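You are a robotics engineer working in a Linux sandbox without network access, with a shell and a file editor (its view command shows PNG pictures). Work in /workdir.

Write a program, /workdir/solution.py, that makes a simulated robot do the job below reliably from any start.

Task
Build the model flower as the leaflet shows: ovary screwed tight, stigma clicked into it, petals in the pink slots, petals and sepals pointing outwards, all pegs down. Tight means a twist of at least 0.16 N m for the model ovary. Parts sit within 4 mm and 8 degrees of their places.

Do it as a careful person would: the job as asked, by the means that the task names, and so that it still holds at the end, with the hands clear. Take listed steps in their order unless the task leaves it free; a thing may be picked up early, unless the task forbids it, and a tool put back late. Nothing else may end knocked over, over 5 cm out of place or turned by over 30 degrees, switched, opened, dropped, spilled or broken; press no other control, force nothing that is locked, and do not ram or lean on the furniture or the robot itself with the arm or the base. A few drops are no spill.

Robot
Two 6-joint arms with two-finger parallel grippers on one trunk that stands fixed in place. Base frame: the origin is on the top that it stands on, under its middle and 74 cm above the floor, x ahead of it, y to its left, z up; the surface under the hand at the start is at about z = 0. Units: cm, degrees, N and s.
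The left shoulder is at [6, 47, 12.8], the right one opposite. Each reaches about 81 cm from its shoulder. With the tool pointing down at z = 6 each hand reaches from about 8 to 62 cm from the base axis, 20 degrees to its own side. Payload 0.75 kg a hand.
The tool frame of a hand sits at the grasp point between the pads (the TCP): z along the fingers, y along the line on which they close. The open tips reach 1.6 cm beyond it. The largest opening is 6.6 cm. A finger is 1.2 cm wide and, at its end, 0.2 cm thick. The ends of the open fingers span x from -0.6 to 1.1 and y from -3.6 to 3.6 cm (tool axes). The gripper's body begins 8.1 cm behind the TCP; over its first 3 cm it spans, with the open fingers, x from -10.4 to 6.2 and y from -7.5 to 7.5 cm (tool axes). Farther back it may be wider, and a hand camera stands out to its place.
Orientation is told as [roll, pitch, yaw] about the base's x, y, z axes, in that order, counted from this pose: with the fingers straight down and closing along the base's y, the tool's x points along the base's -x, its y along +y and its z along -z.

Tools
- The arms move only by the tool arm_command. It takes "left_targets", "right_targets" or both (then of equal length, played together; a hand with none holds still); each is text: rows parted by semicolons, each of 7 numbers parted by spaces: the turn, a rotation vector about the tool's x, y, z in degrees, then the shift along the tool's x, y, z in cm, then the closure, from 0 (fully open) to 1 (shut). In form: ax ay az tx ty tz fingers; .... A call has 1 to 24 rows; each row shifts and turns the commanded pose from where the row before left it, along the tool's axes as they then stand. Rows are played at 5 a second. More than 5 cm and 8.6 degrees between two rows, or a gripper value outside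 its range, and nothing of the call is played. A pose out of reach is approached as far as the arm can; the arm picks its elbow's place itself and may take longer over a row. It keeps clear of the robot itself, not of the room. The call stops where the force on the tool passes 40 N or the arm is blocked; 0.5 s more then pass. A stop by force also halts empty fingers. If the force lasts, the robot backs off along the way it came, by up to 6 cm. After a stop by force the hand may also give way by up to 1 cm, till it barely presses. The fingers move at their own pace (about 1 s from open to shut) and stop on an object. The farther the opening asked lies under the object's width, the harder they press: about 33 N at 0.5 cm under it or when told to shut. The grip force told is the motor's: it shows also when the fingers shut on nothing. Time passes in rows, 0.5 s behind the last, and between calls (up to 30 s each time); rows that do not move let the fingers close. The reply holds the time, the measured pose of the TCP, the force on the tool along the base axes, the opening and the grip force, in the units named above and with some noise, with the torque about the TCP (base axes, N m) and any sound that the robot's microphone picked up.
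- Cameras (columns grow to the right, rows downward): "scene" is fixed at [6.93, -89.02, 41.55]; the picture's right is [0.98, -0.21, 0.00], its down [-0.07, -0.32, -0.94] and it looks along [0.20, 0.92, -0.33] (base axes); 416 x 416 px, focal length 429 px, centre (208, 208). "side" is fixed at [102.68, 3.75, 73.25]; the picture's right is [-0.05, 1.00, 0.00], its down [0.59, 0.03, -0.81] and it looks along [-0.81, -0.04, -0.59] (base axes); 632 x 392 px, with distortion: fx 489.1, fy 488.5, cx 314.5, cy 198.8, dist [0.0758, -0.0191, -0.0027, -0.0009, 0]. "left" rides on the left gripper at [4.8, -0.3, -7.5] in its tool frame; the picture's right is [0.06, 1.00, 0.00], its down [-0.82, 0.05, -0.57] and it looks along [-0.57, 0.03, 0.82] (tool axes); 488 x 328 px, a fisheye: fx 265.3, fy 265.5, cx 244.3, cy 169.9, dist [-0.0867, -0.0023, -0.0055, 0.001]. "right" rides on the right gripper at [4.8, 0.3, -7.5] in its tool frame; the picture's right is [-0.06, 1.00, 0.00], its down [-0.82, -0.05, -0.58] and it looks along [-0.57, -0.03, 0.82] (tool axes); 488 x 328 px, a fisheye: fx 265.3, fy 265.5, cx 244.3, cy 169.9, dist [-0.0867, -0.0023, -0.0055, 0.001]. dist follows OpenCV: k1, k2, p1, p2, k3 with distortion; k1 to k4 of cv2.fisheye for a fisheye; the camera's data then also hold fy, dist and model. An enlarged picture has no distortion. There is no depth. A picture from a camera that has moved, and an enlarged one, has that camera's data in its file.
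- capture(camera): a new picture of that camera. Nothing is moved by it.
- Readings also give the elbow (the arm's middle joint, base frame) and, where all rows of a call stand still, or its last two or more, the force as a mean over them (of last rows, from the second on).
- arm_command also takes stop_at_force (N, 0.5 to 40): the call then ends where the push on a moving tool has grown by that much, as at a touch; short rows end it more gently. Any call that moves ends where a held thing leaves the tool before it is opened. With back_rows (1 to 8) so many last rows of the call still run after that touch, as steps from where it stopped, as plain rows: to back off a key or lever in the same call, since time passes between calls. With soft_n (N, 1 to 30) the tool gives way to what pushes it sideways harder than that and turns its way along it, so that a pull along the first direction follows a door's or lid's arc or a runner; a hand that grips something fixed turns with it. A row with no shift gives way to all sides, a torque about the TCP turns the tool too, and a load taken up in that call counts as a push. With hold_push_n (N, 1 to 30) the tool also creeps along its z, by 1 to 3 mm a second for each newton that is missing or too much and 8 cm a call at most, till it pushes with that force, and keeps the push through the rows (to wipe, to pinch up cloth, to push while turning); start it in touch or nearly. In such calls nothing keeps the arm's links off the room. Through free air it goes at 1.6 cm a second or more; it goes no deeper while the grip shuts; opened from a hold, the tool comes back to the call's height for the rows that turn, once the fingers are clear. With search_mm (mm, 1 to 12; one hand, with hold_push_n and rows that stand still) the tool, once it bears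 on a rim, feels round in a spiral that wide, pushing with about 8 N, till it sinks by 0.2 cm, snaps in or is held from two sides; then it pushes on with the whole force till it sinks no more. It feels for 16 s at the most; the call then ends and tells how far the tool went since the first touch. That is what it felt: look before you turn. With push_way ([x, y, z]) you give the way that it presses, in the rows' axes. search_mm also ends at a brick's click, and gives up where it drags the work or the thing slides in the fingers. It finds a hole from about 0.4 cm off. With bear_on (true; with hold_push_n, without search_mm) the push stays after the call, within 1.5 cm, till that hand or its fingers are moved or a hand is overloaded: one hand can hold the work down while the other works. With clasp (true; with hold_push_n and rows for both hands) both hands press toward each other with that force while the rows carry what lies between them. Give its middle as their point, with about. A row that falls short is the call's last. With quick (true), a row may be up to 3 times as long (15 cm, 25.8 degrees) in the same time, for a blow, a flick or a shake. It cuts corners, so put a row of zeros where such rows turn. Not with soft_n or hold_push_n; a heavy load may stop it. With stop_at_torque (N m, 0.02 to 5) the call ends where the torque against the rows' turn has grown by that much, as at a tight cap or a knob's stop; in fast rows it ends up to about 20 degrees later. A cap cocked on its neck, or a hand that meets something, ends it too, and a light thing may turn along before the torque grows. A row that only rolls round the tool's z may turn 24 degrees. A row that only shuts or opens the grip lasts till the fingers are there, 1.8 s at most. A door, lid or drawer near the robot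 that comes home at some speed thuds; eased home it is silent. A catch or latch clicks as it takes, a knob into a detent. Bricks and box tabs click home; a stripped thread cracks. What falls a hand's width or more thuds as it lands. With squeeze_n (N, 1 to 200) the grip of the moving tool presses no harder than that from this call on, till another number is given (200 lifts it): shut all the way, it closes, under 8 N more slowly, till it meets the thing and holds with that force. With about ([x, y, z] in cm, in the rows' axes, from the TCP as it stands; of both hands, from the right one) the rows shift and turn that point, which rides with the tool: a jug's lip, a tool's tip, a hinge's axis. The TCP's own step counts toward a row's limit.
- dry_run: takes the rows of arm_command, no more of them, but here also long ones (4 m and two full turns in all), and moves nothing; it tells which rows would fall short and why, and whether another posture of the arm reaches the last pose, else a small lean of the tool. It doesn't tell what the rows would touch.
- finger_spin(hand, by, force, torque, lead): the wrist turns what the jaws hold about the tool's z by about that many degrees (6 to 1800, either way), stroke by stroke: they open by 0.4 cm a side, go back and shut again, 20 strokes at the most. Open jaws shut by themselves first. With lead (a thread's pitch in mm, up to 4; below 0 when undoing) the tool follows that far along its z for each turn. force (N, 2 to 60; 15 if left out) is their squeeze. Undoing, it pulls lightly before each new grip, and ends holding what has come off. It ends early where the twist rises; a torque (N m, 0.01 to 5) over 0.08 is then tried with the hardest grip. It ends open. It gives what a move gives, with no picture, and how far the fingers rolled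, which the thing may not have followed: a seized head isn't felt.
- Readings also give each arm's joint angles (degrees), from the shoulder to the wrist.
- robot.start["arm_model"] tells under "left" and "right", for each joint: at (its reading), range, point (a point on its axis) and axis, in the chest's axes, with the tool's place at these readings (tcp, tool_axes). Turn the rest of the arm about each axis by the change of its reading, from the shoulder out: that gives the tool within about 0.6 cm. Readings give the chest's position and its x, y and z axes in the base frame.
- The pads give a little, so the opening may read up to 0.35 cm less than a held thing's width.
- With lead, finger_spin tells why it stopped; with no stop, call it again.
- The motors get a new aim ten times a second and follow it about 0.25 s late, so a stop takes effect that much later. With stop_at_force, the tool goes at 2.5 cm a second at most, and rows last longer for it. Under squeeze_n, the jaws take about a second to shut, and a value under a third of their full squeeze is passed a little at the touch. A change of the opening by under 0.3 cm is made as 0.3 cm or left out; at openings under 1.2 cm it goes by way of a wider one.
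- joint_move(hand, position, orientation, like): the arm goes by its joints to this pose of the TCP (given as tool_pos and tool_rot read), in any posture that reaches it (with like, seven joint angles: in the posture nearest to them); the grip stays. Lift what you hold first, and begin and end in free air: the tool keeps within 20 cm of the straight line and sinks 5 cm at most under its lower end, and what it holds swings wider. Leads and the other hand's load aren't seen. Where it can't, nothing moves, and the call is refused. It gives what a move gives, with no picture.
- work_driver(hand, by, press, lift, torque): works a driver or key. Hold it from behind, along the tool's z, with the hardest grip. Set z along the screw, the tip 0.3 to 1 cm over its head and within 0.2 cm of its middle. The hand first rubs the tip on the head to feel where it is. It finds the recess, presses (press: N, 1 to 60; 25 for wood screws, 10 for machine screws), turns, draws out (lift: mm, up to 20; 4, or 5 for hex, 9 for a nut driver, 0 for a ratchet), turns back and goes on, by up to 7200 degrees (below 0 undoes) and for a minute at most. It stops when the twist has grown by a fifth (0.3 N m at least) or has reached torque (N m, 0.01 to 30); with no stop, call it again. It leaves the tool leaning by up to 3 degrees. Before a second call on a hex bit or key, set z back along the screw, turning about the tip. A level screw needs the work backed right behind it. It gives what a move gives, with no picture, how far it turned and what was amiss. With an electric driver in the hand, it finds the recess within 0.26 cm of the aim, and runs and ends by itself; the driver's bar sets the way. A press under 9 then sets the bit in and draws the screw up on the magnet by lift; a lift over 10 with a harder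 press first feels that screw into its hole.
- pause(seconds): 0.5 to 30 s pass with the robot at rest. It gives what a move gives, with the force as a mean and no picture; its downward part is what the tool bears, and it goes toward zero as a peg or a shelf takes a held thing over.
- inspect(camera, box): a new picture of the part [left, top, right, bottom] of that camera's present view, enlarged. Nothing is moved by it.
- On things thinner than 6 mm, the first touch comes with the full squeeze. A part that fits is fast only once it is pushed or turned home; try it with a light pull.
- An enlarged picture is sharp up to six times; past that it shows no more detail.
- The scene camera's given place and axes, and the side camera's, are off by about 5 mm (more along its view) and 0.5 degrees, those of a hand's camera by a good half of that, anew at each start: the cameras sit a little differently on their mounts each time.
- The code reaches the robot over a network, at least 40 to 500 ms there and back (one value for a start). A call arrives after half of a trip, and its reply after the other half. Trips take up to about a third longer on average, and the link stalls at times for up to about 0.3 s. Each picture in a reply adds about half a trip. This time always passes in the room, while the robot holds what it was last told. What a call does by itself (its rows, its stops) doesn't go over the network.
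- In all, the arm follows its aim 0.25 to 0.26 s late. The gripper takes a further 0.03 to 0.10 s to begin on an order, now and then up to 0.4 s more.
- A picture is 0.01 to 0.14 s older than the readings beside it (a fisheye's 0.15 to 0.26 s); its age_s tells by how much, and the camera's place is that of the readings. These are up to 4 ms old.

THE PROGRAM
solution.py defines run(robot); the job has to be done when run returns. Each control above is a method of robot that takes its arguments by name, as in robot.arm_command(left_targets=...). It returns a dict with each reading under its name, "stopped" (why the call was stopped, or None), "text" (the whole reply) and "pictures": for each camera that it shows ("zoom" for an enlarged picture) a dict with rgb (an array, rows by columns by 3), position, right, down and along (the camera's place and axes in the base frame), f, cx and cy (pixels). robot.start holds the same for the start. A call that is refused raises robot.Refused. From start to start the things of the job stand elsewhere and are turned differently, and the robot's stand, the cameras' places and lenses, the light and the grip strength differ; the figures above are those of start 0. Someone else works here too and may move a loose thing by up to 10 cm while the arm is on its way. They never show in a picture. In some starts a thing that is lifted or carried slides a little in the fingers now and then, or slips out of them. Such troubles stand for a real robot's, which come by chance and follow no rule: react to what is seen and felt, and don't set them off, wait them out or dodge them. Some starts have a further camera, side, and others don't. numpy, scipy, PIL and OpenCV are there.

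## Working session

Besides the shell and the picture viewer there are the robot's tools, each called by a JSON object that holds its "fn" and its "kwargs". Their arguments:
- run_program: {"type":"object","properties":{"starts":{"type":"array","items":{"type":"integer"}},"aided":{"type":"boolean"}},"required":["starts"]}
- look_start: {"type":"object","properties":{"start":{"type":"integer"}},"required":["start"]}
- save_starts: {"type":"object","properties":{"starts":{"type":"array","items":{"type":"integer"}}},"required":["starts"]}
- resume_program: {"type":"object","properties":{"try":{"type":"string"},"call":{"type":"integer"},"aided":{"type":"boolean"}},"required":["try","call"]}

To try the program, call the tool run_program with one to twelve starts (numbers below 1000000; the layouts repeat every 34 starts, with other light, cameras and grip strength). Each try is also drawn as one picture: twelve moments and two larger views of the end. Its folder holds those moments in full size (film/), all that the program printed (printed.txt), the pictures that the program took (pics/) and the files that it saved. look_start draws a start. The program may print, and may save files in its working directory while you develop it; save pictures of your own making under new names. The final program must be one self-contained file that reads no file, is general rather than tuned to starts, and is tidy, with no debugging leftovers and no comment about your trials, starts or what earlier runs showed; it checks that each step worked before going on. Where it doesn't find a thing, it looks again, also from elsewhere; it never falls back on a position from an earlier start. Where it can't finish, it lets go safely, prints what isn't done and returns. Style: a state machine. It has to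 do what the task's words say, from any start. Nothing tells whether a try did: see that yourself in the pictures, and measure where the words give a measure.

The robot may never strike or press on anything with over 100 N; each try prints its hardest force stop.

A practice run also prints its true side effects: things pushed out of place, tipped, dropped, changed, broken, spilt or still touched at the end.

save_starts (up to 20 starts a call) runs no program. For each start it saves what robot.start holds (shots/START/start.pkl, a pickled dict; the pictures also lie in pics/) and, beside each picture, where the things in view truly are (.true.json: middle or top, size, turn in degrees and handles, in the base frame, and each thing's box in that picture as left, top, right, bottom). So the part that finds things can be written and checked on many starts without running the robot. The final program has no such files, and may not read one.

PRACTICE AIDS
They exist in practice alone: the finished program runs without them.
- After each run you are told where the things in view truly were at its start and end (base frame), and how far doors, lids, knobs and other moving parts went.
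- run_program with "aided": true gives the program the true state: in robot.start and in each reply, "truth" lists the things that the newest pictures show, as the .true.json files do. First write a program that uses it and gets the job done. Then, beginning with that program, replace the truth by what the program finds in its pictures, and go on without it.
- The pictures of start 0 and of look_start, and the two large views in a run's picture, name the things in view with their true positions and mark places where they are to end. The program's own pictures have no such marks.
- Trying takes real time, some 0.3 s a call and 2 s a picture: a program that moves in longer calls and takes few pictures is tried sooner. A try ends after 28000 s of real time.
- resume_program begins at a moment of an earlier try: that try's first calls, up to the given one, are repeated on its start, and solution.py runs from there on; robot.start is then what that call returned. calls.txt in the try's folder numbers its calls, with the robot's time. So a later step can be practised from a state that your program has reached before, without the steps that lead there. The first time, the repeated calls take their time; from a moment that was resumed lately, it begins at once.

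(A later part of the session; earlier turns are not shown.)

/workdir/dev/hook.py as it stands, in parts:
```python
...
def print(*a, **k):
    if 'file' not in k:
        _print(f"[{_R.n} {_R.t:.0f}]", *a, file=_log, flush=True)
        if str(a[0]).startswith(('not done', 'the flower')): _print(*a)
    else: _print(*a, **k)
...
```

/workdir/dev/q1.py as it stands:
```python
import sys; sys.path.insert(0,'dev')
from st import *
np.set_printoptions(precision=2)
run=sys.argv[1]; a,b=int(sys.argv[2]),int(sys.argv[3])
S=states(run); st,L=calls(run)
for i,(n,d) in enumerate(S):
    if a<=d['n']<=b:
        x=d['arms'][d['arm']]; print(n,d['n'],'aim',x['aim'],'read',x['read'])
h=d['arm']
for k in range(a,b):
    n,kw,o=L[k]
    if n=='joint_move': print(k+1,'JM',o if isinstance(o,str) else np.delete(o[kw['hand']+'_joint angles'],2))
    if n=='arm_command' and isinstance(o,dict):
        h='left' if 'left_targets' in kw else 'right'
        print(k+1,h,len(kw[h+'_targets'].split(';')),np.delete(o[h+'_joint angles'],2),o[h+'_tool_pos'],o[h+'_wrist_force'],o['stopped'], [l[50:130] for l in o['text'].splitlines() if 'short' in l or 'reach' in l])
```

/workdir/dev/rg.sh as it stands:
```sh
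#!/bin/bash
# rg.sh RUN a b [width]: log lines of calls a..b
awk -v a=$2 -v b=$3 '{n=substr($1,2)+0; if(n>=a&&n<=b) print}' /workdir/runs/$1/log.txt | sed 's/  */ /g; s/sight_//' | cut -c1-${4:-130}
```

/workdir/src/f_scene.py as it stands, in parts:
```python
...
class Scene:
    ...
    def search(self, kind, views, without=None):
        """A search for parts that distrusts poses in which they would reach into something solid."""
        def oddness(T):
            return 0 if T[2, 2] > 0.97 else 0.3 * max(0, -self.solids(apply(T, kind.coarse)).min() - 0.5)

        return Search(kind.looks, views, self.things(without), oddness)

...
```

View /tmp/m.jpg

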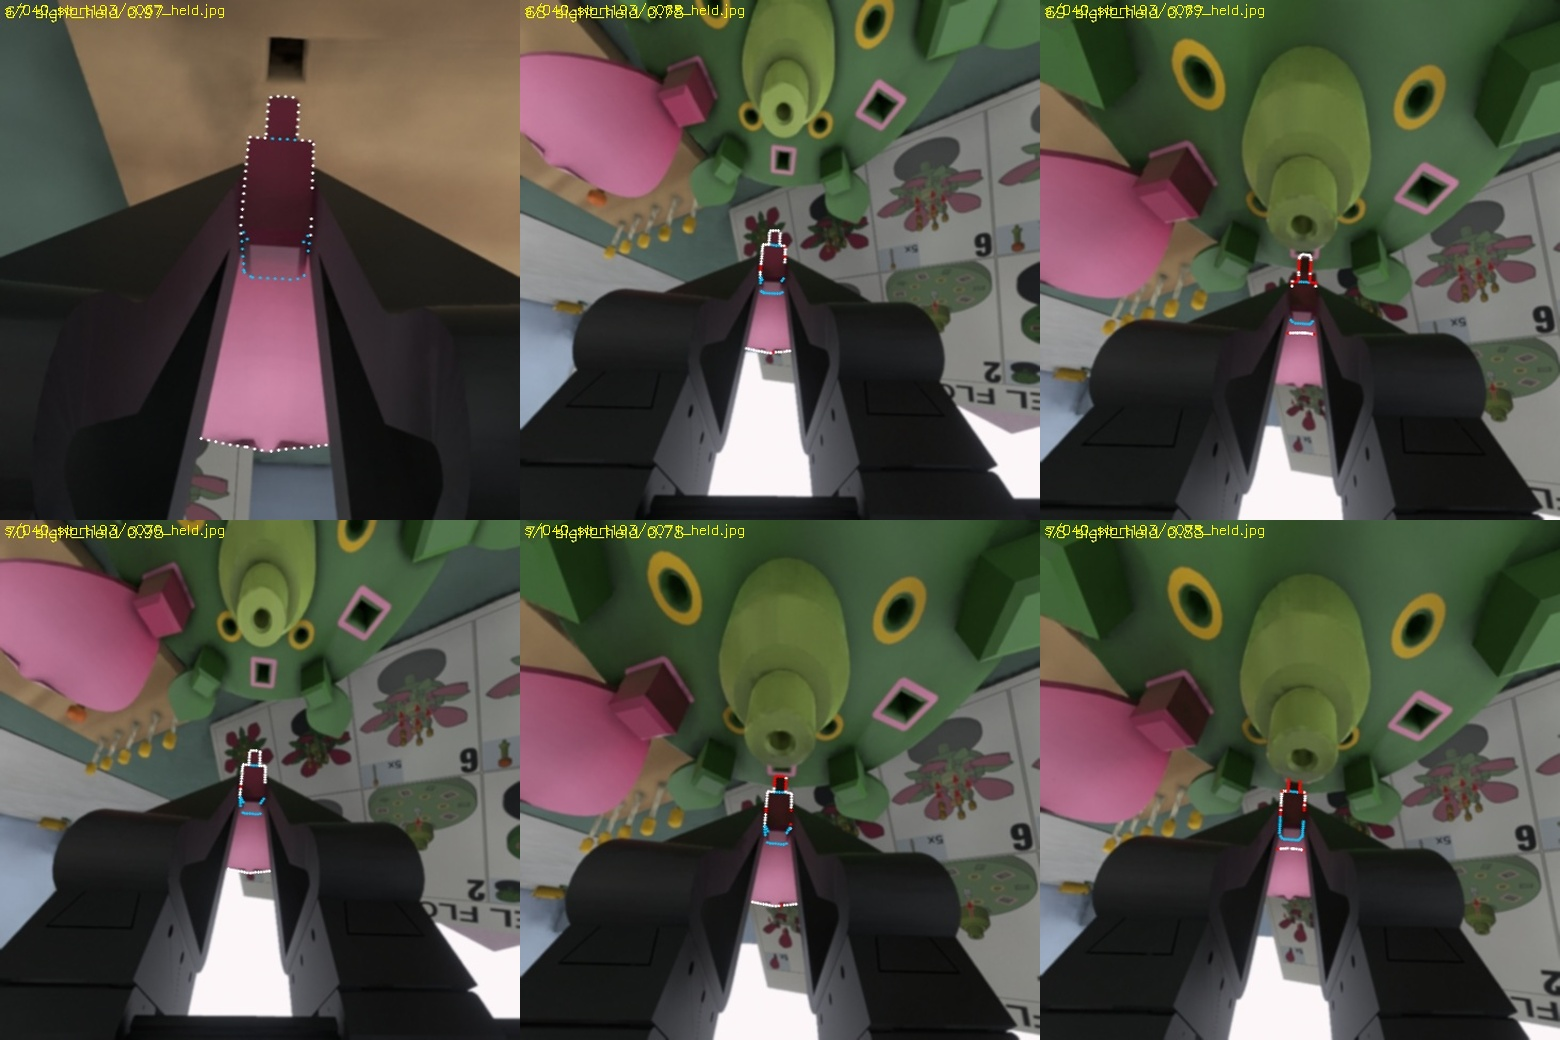

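```bash
cd /workdir && dev/rg.sh 040_start193 327 372 170 | head -70; cat dev/hook.py | head -120
```

```text
[327 482] cpu 5.56
[327 482] missing {} boards 2 leaflet True
[327 482] CHOOSE
[327 482] FETCH petal [44.6 27.1 1.4] [-0.3 0. 1. ] left 0/30 2.45 
[330 494] part pic 89 q 0.97 t 0.97 seen 1.00 n1 [-0.1 -0.1 -0.03 0.07 0.49 -0.56]
[332 497] trim 0 True [ 0.07 -0.13 0.19 0.09 0. 0. ] -> [ 0.07 -0.13 0.19 0.09 0. 0. ]
[333 498] trim 0 True [-0.01 0.06 -0.1 -0.02 0.12 0.23] -> [-0.01 0.06 -0.1 -0.02 0.12 0.23]
[335 501] opening 1.04
[335 501] CARRY
[336 501] held True pic 90 q 1.00 t 1.00 seen 0.43 n1 [-0.03 0.03 -0.05 1.26 -0.03 0.68]
[336 501] INSERT
[338 506] held True pic 91 q 0.86 t 0.86 seen 0.48 n3 [ 0.02 0. 0.05 -0.17 14.69 0.21]
[338 506] stand True pic 91 q 0.96 t 0.96 seen 0.19 n1 [ 0. -0.01 -0.07 0.04 -0.1 0.08]
[338 506] INSERT
[338 506] GIVE_BACK
[338 506] LAY_DOWN
[339 510] SOUND heard: thud
[339 510] STOPPED stopped in row 14 (left hand): the held thing left the tool; the commanded pose is now the measured one
[339 510] interrupted: Stopped('stopped in row 14 (left hand): the held thing left the tool; the commanded pose is now the measured one')
[339 510] 
[339 510] RECOVER
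[341 513] CARRY
[341 513] LOST
[341 513] lost a petal
[342 514] SURVEY
[353 526] missing {} boards 2 leaflet True
[353 526] CHOOSE
[353 526] FETCH petal [16.1 -2.8 0.8] [-0.5 -0.2 0.8] right 0/10 0.45 
[356 535] part pic 97 q 0.94 t 0.94 seen 1.00 n1 [ 0.21 -0.05 -0.29 0.82 -0.13 0.09]
[359 538] trim 1 True [ 0.35 0.15 -0. 0.3 0.33 -0.37] -> [ 0.21 0.07 0.04 0.04 0.3 -0.4 ]
[360 540] trim 0 True [ 0.08 0.02 0.15 0.06 0.13 -0.14] -> [ 0.08 0.02 0.15 0.06 0.13 -0.14]
[362 543] opening 1.04
[362 543] CARRY
[363 543] held True pic 98 q 0.95 t 0.95 seen 0.41 n1 [-0.02 -0.02 0.05 0.76 -0.54 0.09]
[363 543] INSERT
[365 546] held True pic 99 q 0.97 t 0.97 seen 0.32 n1 [-0. 0.01 0.01 0.02 -0.16 0.12]
[365 546] stand True pic 99 q 0.98 t 0.98 seen 0.43 n1 [-0.09 -0.1 0.05 0.19 -0.12 -0.12]
[365 546] ALIGN
[367 548] held True pic 100 q 0.89 t 0.89 seen 0.40 n1 [ 0.01 0. -0.01 -0.01 -0.06 -0.06]
[367 548] stand True pic 100 q 0.97 t 0.97 seen 0.32 n1 [ 0.01 -0.03 -0. -0.08 0.11 0.03]
[368 549] trim 1 True [-0.13 -0.2 -0.55 -0.93 0.74 0.08] -> [-0. -0. -0.26 -0.47 0.34 0.1 ]
[368 549] SEAT
[371 553] petal seated 0.11


# ---- development hook (not part of the final program)
import glob, pickle as _pickle, time as _time, base64 as _b64, traceback as _tb
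np.set_printoptions(precision=2, suppress=True, linewidth=170)
_log = open('log.txt', 'w')
def L(*a):
    print(f"[{_R.n} {_R.t:.0f}]", *[round(float(x), 2) if isinstance(x, (float, np.floating)) else x for x in a], file=_log, flush=True)
EXPOSE = {}
def _expose(o, camera=None):
    for name, p in o.get('pictures', {}).items():
        g = EXPOSE.get(camera if name == 'zoom' else name)
        if g:
            rng = np.random.default_rng(1); x = p['rgb'].astype(np.float32); soft = cv2.GaussianBlur(x, (0, 0), 1.0)
            x = np.minimum((cv2.medianBlur(p['rgb'], 3) * .5 + .5 * x) * g, 255) + rng.normal(0, 2 if g > 1 else 2.5, x.shape)
            p['rgb'] = np.clip(x, 0, 255).astype(np.uint8)
    return o
class Rec:
    def __init__(s, robot):
        global _R; _R = s
        s._r = robot; s.start = _expose(robot.start); s.Refused = robot.Refused; s.truth = robot.start.get('truth')
        s._f = open('calls.pkl', 'wb'); _pickle.dump(robot.start, s._f); s.t = 0; s.n = 0; s.npic = 0
    def __getattr__(s, name):
        def call(**kw):
            s.n += 1
            try: o = _expose(getattr(s._r, name)(**kw), kw.get('camera'))
            except s.Refused as e:
                _pickle.dump((name, kw, str(e)), s._f); s._f.flush(); raise
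            _pickle.dump((name, kw, o), s._f); s._f.flush(); s.t = o.get('t', s.t); s.truth = o.get('truth', s.truth)
            s.npic += name in ('capture', 'inspect')
            txt = o.get('text', '')
            for line in txt.splitlines():
                if 'sound' in line.lower() or 'heard' in line.lower(): L('SOUND', line)
            if o.get('stopped'): L('STOPPED', o['stopped'])
            return o
        return call
def _overlay(v, things, others=(), text=''):
    im = np.clip(v.image, 0, 255).astype(np.uint8)[..., ::-1].copy(); hid = v.triangles([*others, *v.blockers])
    for S, T in things:
        o = Outline(v, S, T, hid, 240, True)
        if len(o.spots) < 3: continue
        d, c = find_edges(v, o.spots, o.normals, o.tints, 2, o.outer)
        for s, cc, ou in zip(o.spots, c, o.outer):
            cv2.circle(im, tuple(np.round(s * 4).astype(int).tolist()), 3, ((255, 255, 255) if cc > .08 else (0, 0, 255)) if ou else (255, 200, 0), -1, cv2.LINE_AA, 2)
    cv2.putText(im, text, (4, 16), 0, .5, (0, 255, 255)); return im
_last = {}
_Fit_init = Fit.__init__
def _fit_init(s, shapes, guess, views, reach, doubt=(1, 1, 1, 20, 20, 20), others=(), riders=(), *a, **k):
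    _Fit_init(s, shapes, guess, views, reach, doubt, others, riders, *a, **k); _last['fits'] = _last.get('fits', [])[-40:] + [(s, guess, others, list(views[0].blockers) if views else [])]
Fit.__init__ = _fit_init
def _sight(name):
    f = getattr(Job, name)
    def g(s, *a, **k):
        _last['fits'] = []; o = f(s, *a, **k)
        if _last['fits']:
            fit, guess, others, blockers = max(_last['fits'], key=lambda x: x[0].trust(*(MARKS.tints if name == 'sight_stand' else x[0].shapes[0].tints[:1]))); v = fit.views[0]
            L('   ', name, *([a[0].kind.name, o] if name == 'sight_fitted' else [] if name == 'sight_part' else [o]), 'pic', _R.npic, f'q {fit.quality:.2f} t {fit.trust(*(MARKS.tints if name == "sight_stand" else fit.shapes[0].tints[:1])):.2f} seen {fit.seen:.2f} n{len(_last["fits"])}', untwist(inv(_last['fits'][0][1] @ fit.pivot) @ fit.pose @ fit.pivot))
            keep = v.blockers; v.blockers = blockers
            cv2.imwrite(f'o{_R.npic:03d}_{name[6:]}{len(glob.glob("o%03d_%s*" % (_R.npic, name[6:]))) or ""}.jpg', _overlay(v, [(S, fit.pose) for S in fit.shapes], [*others, *((S, fit.pose @ T) for S, T in fit.riders)], f'{_R.npic} {name} {fit.quality:.2f}')); v.blockers = keep
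        return o
    setattr(Job, name, g)
for _n in dir(Job):
    if _n.startswith('sight_'): _sight(_n)
_trim = Arm.trim
def _trim2(s, T, point, bounds, *a, **k):
    n = _R.n; e = s.miss(s.joints, T, point); o = _trim(s, T, point, bounds, *a, **k)
    L('    trim', _R.n - n, o, e, '->', s.miss(s.joints, T, point)); return o
Arm.trim = _trim2
def _gname(g): return f"{azimuth(g.tool[:3,1])-90:.0f}/{angle_between(g.tool[:3,2],-EZ):.0f}"
REGAIN = False
def _dump(job):
    K = lambda p: (p.kind.name, p.pose, [(f.arm.hand, p.kind.grasps.index(f.grasp)) for f in p.failures], p.moves)
    d = dict(arms={a.hand: {k: v for k, v in a.__dict__.items() if k not in ('robot', 'reply', 'lens')} for a in job.arms}, lens={a.hand: {k: (v if k != 'rgb' else v.shape) for k, v in a.lens.items()} for a in job.arms},
             scene=(job.scene.stand, job.scene.leaflet, job.scene.boards, [K(p) for p in job.scene.loose], [K(p) for p in job.scene.fitted]),
             job={k: v for k, v in job.__dict__.items() if k not in ('robot', 'arms', 'scene', 'arm', 'parked', 'plan', 'visits', 'abandoned')}, arm=job.arm.hand, parked=[a.hand for a in job.parked], n=_R.n)
    for a in d['arms'].values(): a['chain'] = dict(a['chain'].__dict__)
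    p = job.plan
    d['plan'] = p and (K(p.part), p.pick.arm.hand, p.part.kind.grasps.index(p.pick.grasp), p.pick.tool, None if p.seat is None else [s is p.seat for s in p.part.kind.seats].index(True), p.spot, p.place)
    return d
def _load(robot, d):
    job = Job.__new__(Job); job.robot = robot; job.arms = []; job.__dict__.update(tight=True, clicked=False, inspected=False, drags=[.09])
    for h in HANDS:
        a = Arm.__new__(Arm); a.heard = ''; a.reply = robot.start; a.__dict__.update(d['arms'][h]); c = Chain.__new__(Chain); c.__dict__.update(a.chain); a.chain = c
        if 'gains' not in d['arms'][h] or REGAIN: a.gains = Arm(robot, h).gains
        a.robot = robot; a.lens = dict(d['lens'][h]); a.lens['rgb'] = np.zeros(a.lens['rgb'], np.uint8); job.arms.append(a)
    def P(t): p = Part(KINDS[t[0]], t[1]); p.moves = t[3]; p.failures = [Move(0, A[h], p.kind.grasps[g]) for h, g in (t[2] or [])] if not isinstance(t[2], int) else []; return p
    A = {a.hand: a for a in job.arms}; sc = job.scene = Scene(job.arms); sc.stand, sc.leaflet, sc.boards = d['scene'][:3]; sc.loose = [P(t) for t in d['scene'][3]]; sc.fitted = [P(t) for t in d['scene'][4]]
    job.__dict__.update(d['job']); job.arm = A[d['arm']]; job.parked = {A[h] for h in d['parked']}; job.visits = collections.Counter(); job.abandoned = set(); job.plan = None
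    if d['plan']:
        t, h, g, tool, seat, spot = d['plan'][:6]; part = next((p for p in sc.loose + sc.fitted if p.kind.name == t[0] and np.allclose(p.pose, t[1])), None) or P(t)
        job.plan = Plan(0, part, Move(0, A[h], part.kind.grasps[g], tool), None if seat is None else part.kind.seats[seat], spot); job.plan.place = d['plan'][6] if len(d['plan']) > 6 else tool @ (np.eye(4) if job.held is None else job.held)
    return job
def STOP(job, state): return False
def drive(job, state):
    sf = open('states.pkl', 'wb')
    while state is not None and not STOP(job, state):
        name = state.__name__; _pickle.dump((name, _dump(job)), sf); sf.flush(); t0 = _time.process_time()
        L(name.upper(), *([job.plan.part.kind.name, job.plan.part.centre.round(1), job.plan.part.pose[2, :3].round(1), job.plan.pick.arm.hand, _gname(job.plan.pick.grasp), job.plan.cost, 'RELAY' if job.plan.seat is None else ''] if name == 'fetch' else []))
        state = job.step(state)
        if name in ('inspect', 'finish'): L('  fitted', collections.Counter(p.kind.name for p in job.scene.fitted), 'loose', [(p.kind.name, p.centre.round(1)) for p in job.scene.loose])
        if _time.process_time() - t0 > 4: L('  cpu', _time.process_time() - t0)
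        if name == 'calibrate': L('  cal', job.scene.stand is not None and untwist(job.scene.stand), *[a.offsets for a in job.arms])
        if name == 'survey': L('  missing', {k.name: job.scene.missing(k) for k in KINDS.values() if job.scene.missing(k)}, 'boards', len(job.scene.boards), 'leaflet', job.scene.leaflet is not None)
        if name == 'fetch': L('    opening', job.arm.opening)
    _pickle.dump((state and state.__name__, _dump(job)), sf); sf.flush(); L('END')
    return state
_print = print
def print(*a, **k):
    if 'file' not in k:
        _print(f"[{_R.n} {_R.t:.0f}]", *a, file=_log, flush=True)
        if str(a[0]).startswith(('not done', 'the flower')): _print(*a)
    else: _print(*a, **k)
RESUME = None
def run(robot):
    robot = Rec(robot)
    try:
        if RESUME is None: job = Job(robot); state = job.calibrate
        else:
            name, d = _pickle.loads(_b64.b64decode(RESUME)); job = _load(robot, d); state = getattr(job, name)
        AFTER(job, drive(job, state))
```

```bash
cd /workdir && cat src/d_vision.py | sed -n 1,270p
```

```text
# ---------------------------------------------------------------- pictures

def step(x, width):
    return 0.5 + 0.5 * np.tanh(x / width)


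# The usual colour of each surface, with the camera's exposure and colour cast taken out.
PALETTE = {"mat": (79, 97, 89), "green": (80, 118, 73), "leaf": (72, 107, 63), "lime": (120, 135, 73),
           "pink": (195, 122, 152), "orange": (185, 103, 57), "yellow": (182, 150, 52), "cream": (132, 125, 106),
           "wood": (130, 106, 79), "paper": (120, 120, 117)}
FINGER_COLOUR = (37, 38.5, 40)
# How well a colour suits each tint, from the logs of its red (u) and blue (v) over its green (light).
TINTS = {
    "green": lambda u, v, light: step(-0.48 - 0.6 * u - v, 0.06) * step(-0.17 + 0.2 * v - u, 0.03),
    "leaf": lambda u, v, light: step(-0.48 - 0.6 * u - v, 0.06) * step(-0.02 + 0.1 * v - u, 0.04),
    "lime": lambda u, v, light: step(-0.36 - v, 0.06) * step(u + 0.18 - 0.2 * v, 0.03) * step(0.02 - u, 0.04),
    "pink": lambda u, v, light: step(u - 0.17, 0.05) * step(v + 0.12 - 0.15 * u, 0.04),
    "orange": lambda u, v, light: step(u - 0.45, 0.05) * step(-0.38 - v, 0.06),
    "yellow": lambda u, v, light: step(-0.68 - v, 0.08) * step(u + 0.02, 0.04) * step(0.48 - u, 0.05),
    "cream": lambda u, v, light: step(u + 0.08, 0.03) * step(0.14 - u, 0.03) * step(v + 0.28, 0.05),
    "wood": lambda u, v, light: step(u - 0.08, 0.04) * step(0.48 - u, 0.05) * step(-0.15 - v, 0.04)
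    * step(v + 0.65, 0.06),
    "paper": lambda u, v, light: step(u + 0.11, 0.02) * step(0.1 - u, 0.03) * step(v + 0.14, 0.03)
    * step(light - 62, 6),
}


def chroma(rgb):
    logs = np.log(rgb + 6)
    return logs[..., 0] - logs[..., 1], logs[..., 2] - logs[..., 1]


def median_colour(colours):
    light = colours.mean(1, keepdims=True)
    return np.median(colours / light, axis=0) * np.median(light)


def burnt_tints(colours, ceiling):
    """How well colours that have some of their channels at the camera's ceiling suit each tint."""
    logs, sound, misfits = np.log(np.clip(colours, 10, ceiling)), colours < ceiling, {}
    for name, usual in PALETTE.items():
        shade = (((logs - np.log(usual)) * sound).sum(1) + 1e-3) / (sound.sum(1) + 1e-3)
        expected = np.minimum(np.log(usual) + np.minimum(shade, 0.38)[:, None], np.log(ceiling))
        misfits[name] = ((expected - logs) ** 2).sum(1)
    least = np.min([*misfits.values()], axis=0)
    return {name: np.exp((least - misfit) / 0.007) for name, misfit in misfits.items()}


def lens_matrix(picture):
    return np.array([[picture["f"], 0, picture["cx"] - 0.5], [0, picture["fy"], picture["cy"] - 0.5], [0, 0, 1]])


def straightened(picture, f=340, width=900, height=560):
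    """A fisheye picture as a pinhole camera would have taken it."""
    pinhole = dict(f=f, fy=f, cx=width / 2, cy=height / 2)
    maps = cv2.fisheye.initUndistortRectifyMap(lens_matrix(picture), np.array(picture["dist"]), np.eye(3),
                                               lens_matrix(pinhole), (width, height), cv2.CV_32FC1)
    return dict(pinhole, rgb=cv2.remap(picture["rgb"], *maps, cv2.INTER_CUBIC))


def sample(image, px):
    return cv2.remap(image, np.ascontiguousarray(px, np.float32), None, cv2.INTER_LINEAR)


class View:
    """A pinhole picture, the place of its camera, that camera's gain for each colour, and the fingers in its way."""

    def __init__(self, picture, place, gains, blockers=()):
        self.f, self.middle = picture["f"], np.array([picture["cx"], picture["cy"]]) - 0.5
        self.place, self.blockers = place, list(blockers)
        self.image = cv2.GaussianBlur((picture["rgb"] / gains).astype(np.float32), (0, 0), 0.9)
        self.size = np.array(self.image.shape[1::-1])
        self.burnt = (self.image >= 249 / gains).any(2)
        self.masks, self.burnt_masks = {}, burnt_tints(self.image[self.burnt], 249 / gains)

    def tint(self, name):
        if name not in self.masks:
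            self.masks[name] = TINTS[name](*chroma(self.image), self.image[..., 1]).astype(np.float32)
            self.masks[name][self.burnt] = self.burnt_masks[name]
        return self.masks[name]

    def evidence(self, name):
        """From -1 to 1 for each pixel; less for a burnt-out one that may as well be of the mat or a board."""
        values = 2 * self.tint(name) - 1
        rivals = np.max([self.burnt_masks[other] for other in ("mat", "wood") if other != name], axis=0)
        values[self.burnt] = np.maximum(-1, values[self.burnt] - 0.7 * rivals)
        return values * (~self.silhouette(self.blockers, 4) & (self.image.sum(2) > 10))

    def gains(self):
        """How much brighter than usual each colour is: roughly by the fingers, then by the mat."""
        fingers = self.image[self.silhouette(self.blockers) & (self.image.sum(2) > 15)]
        rough = median_colour(fingers / FINGER_COLOUR)
        px = self.project(grid(np.arange(4, 46, 0.7), np.arange(-52, 52, 0.7), [0]).reshape(-1, 3))
        cols, rows = px[self.inside(px)].astype(int).T
        colours = self.image[rows, cols][~(self.silhouette(self.blockers, 10) | self.burnt)[rows, cols]]
        casts = np.column_stack(chroma(colours / rough)) - chroma(np.array(PALETTE["mat"]))
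        mat = colours[np.linalg.norm(casts, axis=1) < 0.1]
        return median_colour(mat / PALETTE["mat"]) if len(mat) > 100 else rough

    def pixels(self, local):
        return self.middle + self.f * local[..., :2] / np.maximum(local[..., 2:], 0.3)

    def project(self, pts):
        return self.pixels(apply(inv(self.place), pts))

    def scale(self, point):
        """Pixels to a centimetre at this point."""
        return self.f / max(3.0, apply(inv(self.place), point)[2])

    def inside(self, px, margin=2):
        return ((px >= margin) & (px < self.size - 1 - margin)).all(-1)

    def triangles(self, things):
        """Pixels and depths of the corners of the faces that the posed shapes turn to the camera."""
        found = [np.zeros((0, 3, 3))]
        for shape, T in things:
            local = inv(self.place) @ T
            corners = apply(local, shape.vertices)[shape.faces[shape.facing(inv(local)[:3, 3])]]
            found.append(corners[corners[..., 2].min(1) > 0.3])
        corners = np.vstack(found)
        return self.pixels(corners), corners[..., 2]

    def silhouette(self, things, grow=0):
        mask = np.zeros(self.image.shape[:2], np.uint8)
        for corners in np.round(self.triangles(things)[0] * 8).astype(np.int32):
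            cv2.fillConvexPoly(mask, corners, 1, shift=3)
        return cv2.dilate(mask, np.ones((2 * grow + 1, 2 * grow + 1), np.uint8)) > 0


def nearest_face(px, corners, depths):
    """Depth of the nearest of the triangles at each pixel, or a large number."""
    close = ((corners.max(1) > px.min(0, initial=1e9)) & (corners.min(1) < px.max(0, initial=-1e9))).all(1)
    a, b, c = corners[close].transpose(1, 0, 2)
    depths = depths[close]
    area = (b - a)[:, 0] * (c - a)[:, 1] - (b - a)[:, 1] * (c - a)[:, 0]
    area = np.where(np.abs(area) < 1e-6, 1e-6, area)
    dx, dy = px[:, :1] - a[:, 0], px[:, 1:] - a[:, 1]
    s = (dx * (c - a)[:, 1] - dy * (c - a)[:, 0]) / area
    t = (dy * (b - a)[:, 0] - dx * (b - a)[:, 1]) / area
    near = (1 - s - t) / depths[:, 0] + s / depths[:, 1] + t / depths[:, 2]
    return 1 / np.where((s >= 0) & (t >= 0) & (s + t <= 1), near, 1e-3).max(1, initial=1e-3)


class Outline:
    """Points on the visible edges of a shape, with their outward directions in the picture."""

    def __init__(self, view, shape, T, hiding, count=160, creases=False):
        local = inv(view.place) @ T
        px = view.pixels(apply(local, shape.vertices))
        front = shape.facing(inv(local)[:3, 3])[shape.edge_faces]
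        rim = front[:, 0] != front[:, 1]
        chosen = np.flatnonzero(rim | (creases & shape.crease & front.all(1)))
        if not len(chosen):
            chosen = np.arange(len(shape.edges))
        a, b = shape.edges[chosen].T
        lengths = np.minimum(np.linalg.norm(px[b] - px[a], axis=1), 600) + 1e-6
        ends = np.cumsum(lengths)
        at = (np.arange(count) + 0.5) * ends[-1] / count
        k = np.searchsorted(ends, at)
        part, edge, a, b = 1 - (ends[k] - at) / lengths[k], chosen[k], a[k], b[k]
        points = shape.vertices[a] + part[:, None] * (shape.vertices[b] - shape.vertices[a])
        seen = apply(local, points)
        spots = view.pixels(seen)
        normals = unit(px[b] - px[a])[:, ::-1] * [1, -1]
        apex = px[shape.edge_apex[edge, np.where(front[edge, 0], 0, 1)]]
        normals *= np.where(((apex - px[a]) * normals).sum(1) > 0, -1, 1)[:, None]
        behind = nearest_face(spots + normals * np.where(rim[edge], 1.5, 0)[:, None], *view.triangles([(shape, T)]))
        outer = behind > 500
        keep = outer | (behind > seen[:, 2] + np.where(rim[edge], 0.25, -0.03))
        self.whole = outer.sum()
        keep &= view.inside(spots, 4) & (seen[:, 2] > 2)
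        margin = normals * (1.5 + 0.06 * view.f / np.maximum(seen[:, 2:], 2))
        for side in (margin, -margin):
            keep[keep] = nearest_face((spots + side)[keep], *hiding) > seen[keep, 2] - 0.3
        self.points, self.spots, self.normals, self.outer = points[keep], spots[keep], normals[keep], outer[keep]
        self.tints = np.array(shape.tints)[shape.edge_loft[edge[keep]]]


def find_edges(view, spots, normals, tints, reach, outer, lenience=0.0):
    """Offset along each normal to the likeliest border of the tint, and how clear that border is (0 to 1)."""
    half = int(reach) + 4
    along = np.arange(-half, half + 1)
    lines = spots[:, None] + along[None, :, None] * normals[:, None]
    colours = sample(view.image, lines)
    own = np.zeros(lines.shape[:2], np.float32)
    for name in set(tints):
        own[tints == name] = sample(view.tint(name), lines[tints == name])
    slope = np.linalg.norm(colours[:, 2:] - colours[:, :-2], axis=2)
    contrast = slope / (colours[:, 1:-1].mean(2) + 25)
    here, before, after = slope[:, 3:-3], slope[:, 2:-4], slope[:, 4:-2]
    inner, outside = np.maximum(own[:, 1:-7], own[:, 2:-6]), np.minimum(own[:, 7:-1], own[:, 6:-2])
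    apart = np.where(outer[:, None], 1 - 0.6 * outside, 0.6)
    clear = np.tanh(np.maximum(contrast[:, 3:-3] - 0.025, 0) / 0.13) * np.maximum(inner, lenience) * apart
    clear *= (here >= before) & (here > after)
    best = (clear * np.exp(-0.5 * (along[4:-4] / max(reach * 0.75, 1.5)) ** 2)).argmax(1)
    rows = np.arange(len(spots))
    bend = np.minimum(before - 2 * here + after, -1e-3)[rows, best]
    return along[4:-4][best] + np.clip(0.5 * (before - after)[rows, best] / bend, -0.5, 0.5), clear[rows, best]


def edge_jacobian(view, T, points, normals):
    """Change of each point's pixel along its normal with a small twist of the thing, in the thing's axes."""
    local = inv(view.place) @ T
    seen = apply(local, points)
    grad = np.column_stack([normals, -(normals * seen[:, :2]).sum(1) / seen[:, 2]]) * (view.f / seen[:, 2:])
    grad = grad @ local[:3, :3]
    return np.hstack([grad, np.cross(points, grad) * math.pi / 180])


class Fit:
    """The pose of a rigid group of shapes that best suits the edges in some views.

    reach: how far off the guess may be, in cm. doubt: the guess's spread along and about the axes of the pivot.
    others: posed shapes that may hide this one. riders: the like, but carried by it and posed in its axes.
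    play: how far the views may disagree with each other, in cm.
    lenience: how much an edge counts where sheen or shade hides the tint.
    The result has the share of the outline that is visible (seen) and the share of that on edges (quality).
    Its merit also counts the edges within the outline, which tell a part from its mirror image.
    """

    def __init__(self, shapes, guess, views, reach, doubt=(1, 1, 1, 20, 20, 20), others=(), riders=(), play=0.0,
                 pivot=np.eye(4), lenience=0.0):
        self.shapes, self.views, self.pose, self.riders, self.pivot = shapes, views, guess, riders, pivot
        self.lenience = lenience
        self.hiding = [view.triangles([*others, *view.blockers]) for view in views]
        self.slips = np.zeros((len(views), 2))
        prior = np.diag(1 / np.concatenate([doubt, np.full(self.slips.size, play + 1e-4)]) ** 2)
        for stage in (reach, *np.geomspace(reach, 0.04, 8)):
            H, g = self.measure(stage)
            state = np.concatenate([untwist(inv(guess @ pivot) @ self.pose @ pivot), self.slips.ravel()])
            change = np.linalg.solve(H + prior, g - prior @ state)
            self.pose = self.pose @ pivot @ twist(change[:6]) @ inv(pivot)
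            self.slips += change[6:].reshape(-1, 2)
        self.measure(0.04)

    def measure(self, reach):
        """Normal equations from the edges within reach of the outline."""
        size = 6 + self.slips.size
        H, g, hits, visible, whole = np.zeros((size, size)), np.zeros(size), np.zeros(2), np.zeros(2), 0
        self.tally = collections.defaultdict(list)
        riders = [(shape, self.pose @ T) for shape, T in self.riders]
        hiding = [[np.vstack(pair) for pair in zip(fixed, view.triangles(riders))]
                  for fixed, view in zip(self.hiding, self.views)]
        for (i, view), shape in itertools.product(enumerate(self.views), self.shapes):
            scale = view.scale(apply(self.pose, shape.centre))
            pixels = max(2.0, reach * scale)
            outline = Outline(view, shape, self.pose, hiding[i], creases=reach < 0.15)
            whole += outline.whole
            if len(outline.spots) < 4:
                continue
            spots = outline.spots + self.slips[i] * scale
            offsets, clear = find_edges(view, spots, outline.normals, outline.tints, pixels, outline.outer,
                                        self.lenience)
            J = np.zeros((len(spots), size))
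            J[:, :6] = edge_jacobian(view, self.pose @ self.pivot, apply(inv(self.pivot), outline.points),
                                     outline.normals)
            J[:, 6 + 2 * i:8 + 2 * i] = outline.normals * scale
            weights = 0.4 * clear / (max(0.7, pixels / 3) ** 2 + offsets ** 2)
            H += J.T @ (J * weights[:, None])
            g += J.T @ (weights * offsets)
            on_edge = (clear > 0.08) & (np.abs(offsets) < 1 + 0.02 * scale)
            hits += np.bincount(outline.outer, on_edge, 2)
            visible += np.bincount(outline.outer, minlength=2)
            for tint, hit in zip(outline.tints[outline.outer], on_edge[outline.outer]):
                self.tally[tint].append(hit)
        detail, self.quality = hits / np.maximum(visible, 20)
        self.merit, self.seen = self.quality + 0.4 * detail, visible[1] / max(whole, 1)
        return H, g
```

```bash
cd /workdir && R=runs/040_start193; python3 - <<'E'
import cv2,glob
R='runs/040_start193'
ims=[]
for n in ('o090_held','o091_held','o071_stand','o071_held'):
    im=cv2.imread(f'{R}/{n}.jpg'); h,w=im.shape[:2]
    if n!='o090_held': im=im[int(h*.25):int(h*.85),int(w*.2):int(w*.8)]
    ims.append(cv2.resize(im,(600,600),interpolation=cv2.INTER_CUBIC))
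cv2.imwrite('/tmp/m.jpg',cv2.hconcat(ims))
E
python3 dev/q1.py 040_start193 299 303 | cut -c1-260; python3 dev/q1.py 040_start193 338 341 | cut -c1-260; sed -n 270,285p src/d_vision.py
```

```text
withdraw 299 aim [ 62.23  38.17  49.23 -16.14  62.98  33.48] read [ 62.4   39.99  49.44 -16.41  63.31  34.19]
insert 300 aim [ 62.24  32.32  49.08 -16.37  63.11  33.93] read [ 62.38  35.03  49.06 -16.39  63.39  33.86]
give_back 300 aim [ 62.24  32.32  49.08 -16.37  63.11  33.93] read [ 62.38  35.03  49.06 -16.39  63.39  33.86]
lay_down 300 aim [ 62.24  32.32  49.08 -16.37  63.11  33.93] read [ 62.38  35.03  49.06 -16.39  63.39  33.86]
recover 301 aim [ 74.58  39.69  59.19  28.39  71.77 -79.95] read [ 74.73  41.43  59.55  28.35  71.97 -79.7 ]
carry 303 aim [ 74.56  36.07  59.15  28.42  71.69 -79.93] read [ 74.7   37.74  59.65  28.36  71.5  -79.9 ]
lost 303 aim [ 74.56  36.07  59.15  28.42  71.69 -79.93] read [ 74.7   37.74  59.65  28.36  71.5  -79.9 ]
300 left 7 [ 62.4  35.   49.1 -16.4  63.5  33.9] [39.47, -6.11, 20.93] [2.0, -4.2, -0.5] None []
301 left 16 [ 74.8  41.4  59.5  28.3  72.  -79.7] [12.2, -10.01, 8.06] [0.7, -1.3, 2.0] stopped in row 15 (left hand): the held thing left the tool; the commanded pose is now the measured one []
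302 left 6 [ 74.8  37.7  59.6  28.3  71.9 -79.7] [12.27, -10.23, 11.72] [1.5, -5.9, -0.5] None []
303 JM [ 74.8  37.7  59.7  28.3  71.5 -79.9]
insert 338 aim [ 62.99  31.81  51.43 -17.97  62.23  36.36] read [ 62.75  33.67  52.05 -17.81  62.24  35.88]
give_back 338 aim [ 62.99  31.81  51.43 -17.97  62.23  36.36] read [ 62.75  33.67  52.05 -17.81  62.24  35.88]
lay_down 338 aim [ 62.99  31.81  51.43 -17.97  62.23  36.36] read [ 62.75  33.67  52.05 -17.81  62.24  35.88]
recover 339 aim [ 84.89  43.58  51.13  -9.1   94.96 147.85] read [ 84.85  44.86  51.97  -9.07  94.85 147.81]
carry 341 aim [ 84.86  39.51  51.11  -9.2   95.03 147.91] read [ 84.86  40.8   51.83  -9.    95.1  147.9 ]
lost 341 aim [ 84.86  39.51  51.11  -9.2   95.03 147.91] read [ 84.86  40.8   51.83  -9.    95.1  147.9 ]
339 left 15 [ 84.9  44.8  52.1  -9.1  94.8 147.8] [13.7, -3.65, 7.0] [0.2, -1.7, 1.7] stopped in row 14 (left hand): the held thing left the tool; the commanded pose is now the measured one []
340 left 6 [ 84.9  40.7  52.1  -9.2  94.8 147.8] [13.78, -3.91, 10.7] [0.8, -2.3, -2.1] None []
341 JM [ 84.9  40.7  52.   -9.   95.  147.8]
        return H, g

    def trust(self, *tints):
        """The quality of the whole or of the pieces with these tints, whichever is less."""
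        hits = [hit for tint in tints for hit in self.tally[tint]]
        return min(self.quality, sum(hits) / max(len(hits), 20))


class Looks:
    """What a kind of thing looks like, and the ways in which it usually lies.

    tints: the first is the one to look for. ups: directions of the thing that may point up.
    grain: the step of the search in cm. level: the thing stands level at a known height, and may carry riders.
    """

    def __init__(self, shapes, tints, ups, yaws, grain, level=False, riders=()):
```

View /tmp/m.jpg

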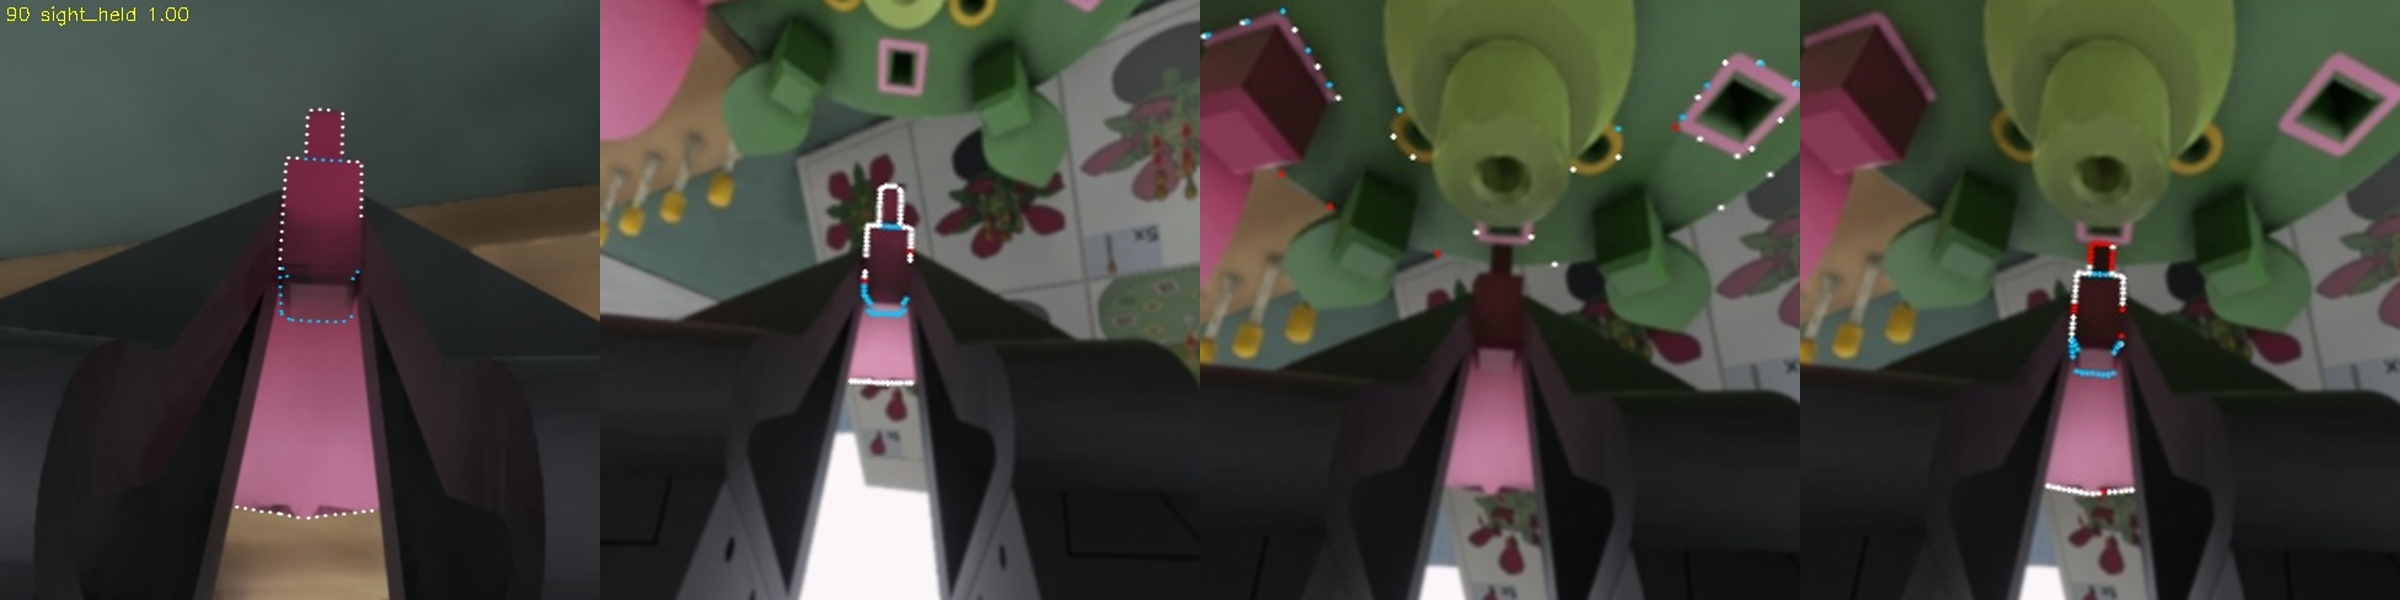

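```bash
cd /workdir && cat > dev/t70.py <<'E'
import glob,re,collections,sys
st=collections.defaultdict(list)
for f in sorted(sum([glob.glob(f'/workdir/runs/{r}_start*/log.txt') for r in sys.argv[1:]],[])):
    cur=None
    for l in open(f):
        m=re.search(r'FETCH (\w+) .*? (left|right) (\S+) ',l)
        if m:
            cur=[m.group(1),m.group(2),m.group(3),[],f.split('/')[-2],l.split(']')[0]]; st[(m.group(1),m.group(3).split('/')[1])].append(cur)
        m=re.search(r'(\w+) seated (\S+)',l)
        if m and cur: cur[3].append(float(m.group(2)))
for k in sorted(st):
    v=[c for c in st[k] if c[3]]
    if not v: continue
    n=collections.Counter(len(c[3]) if c[3][-1]<0.7 else -len(c[3]) for c in v)
    print(k,len(v),dict(sorted(n.items())))
for k in sorted(st):
    for c in st[k]:
        if len(c[3])>2 or (c[3] and c[3][-1]>=0.7): print(c)
E
python3 dev/t70.py 036 037 039 040
```

```text
('ovary', '0') 1 {1: 1}
('ovary', '40') 1 {1: 1}
('ovary', '50') 29 {1: 24, 2: 4, 3: 1}
('ovary', '60') 5 {1: 2, 2: 3}
('petal', '0') 88 {1: 87, 2: 1}
('petal', '10') 52 {1: 50, 2: 2}
('petal', '20') 34 {1: 32, 2: 2}
('petal', '30') 4 {-4: 1, 1: 3}
('petal', '40') 2 {1: 1, 2: 1}
('sepal', '0') 73 {1: 72, 2: 1}
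('sepal', '10') 52 {1: 48, 2: 4}
('sepal', '20') 31 {1: 28, 2: 3}
('sepal', '30') 11 {1: 9, 2: 2}
('sepal', '40') 7 {1: 7}
('sepal', '50') 5 {1: 4, 3: 1}
('sepal', '60') 1 {1: 1}
('stamen', '0') 62 {1: 60, 2: 2}
('stamen', '10') 67 {1: 65, 2: 1, 3: 1}
('stamen', '20') 37 {1: 35, 2: 2}
('stamen', '40') 2 {1: 2}
('stamen', '50') 7 {1: 7}
('stigma', '0') 5 {1: 5}
('stigma', '10') 13 {1: 7, 2: 6}
('stigma', '20') 4 {1: 2, 2: 2}
('stigma', '30') 2 {1: 2}
('stigma', '50') 11 {1: 11}
['ovary', 'left', '0/50', [1.31, 1.25, 0.37], '037_start134', '[51 75']
['petal', 'left', '0/30', [1.52, 1.54, 1.51, 1.53], '040_start193', '[247 382']
['sepal', 'left', '-90/50', [1.14, 1.14, 0.0], '039_start142', '[239 408']
['stamen', 'right', '0/10', [1.34, 1.38, 0.06], '040_start175', '[431 759']
```

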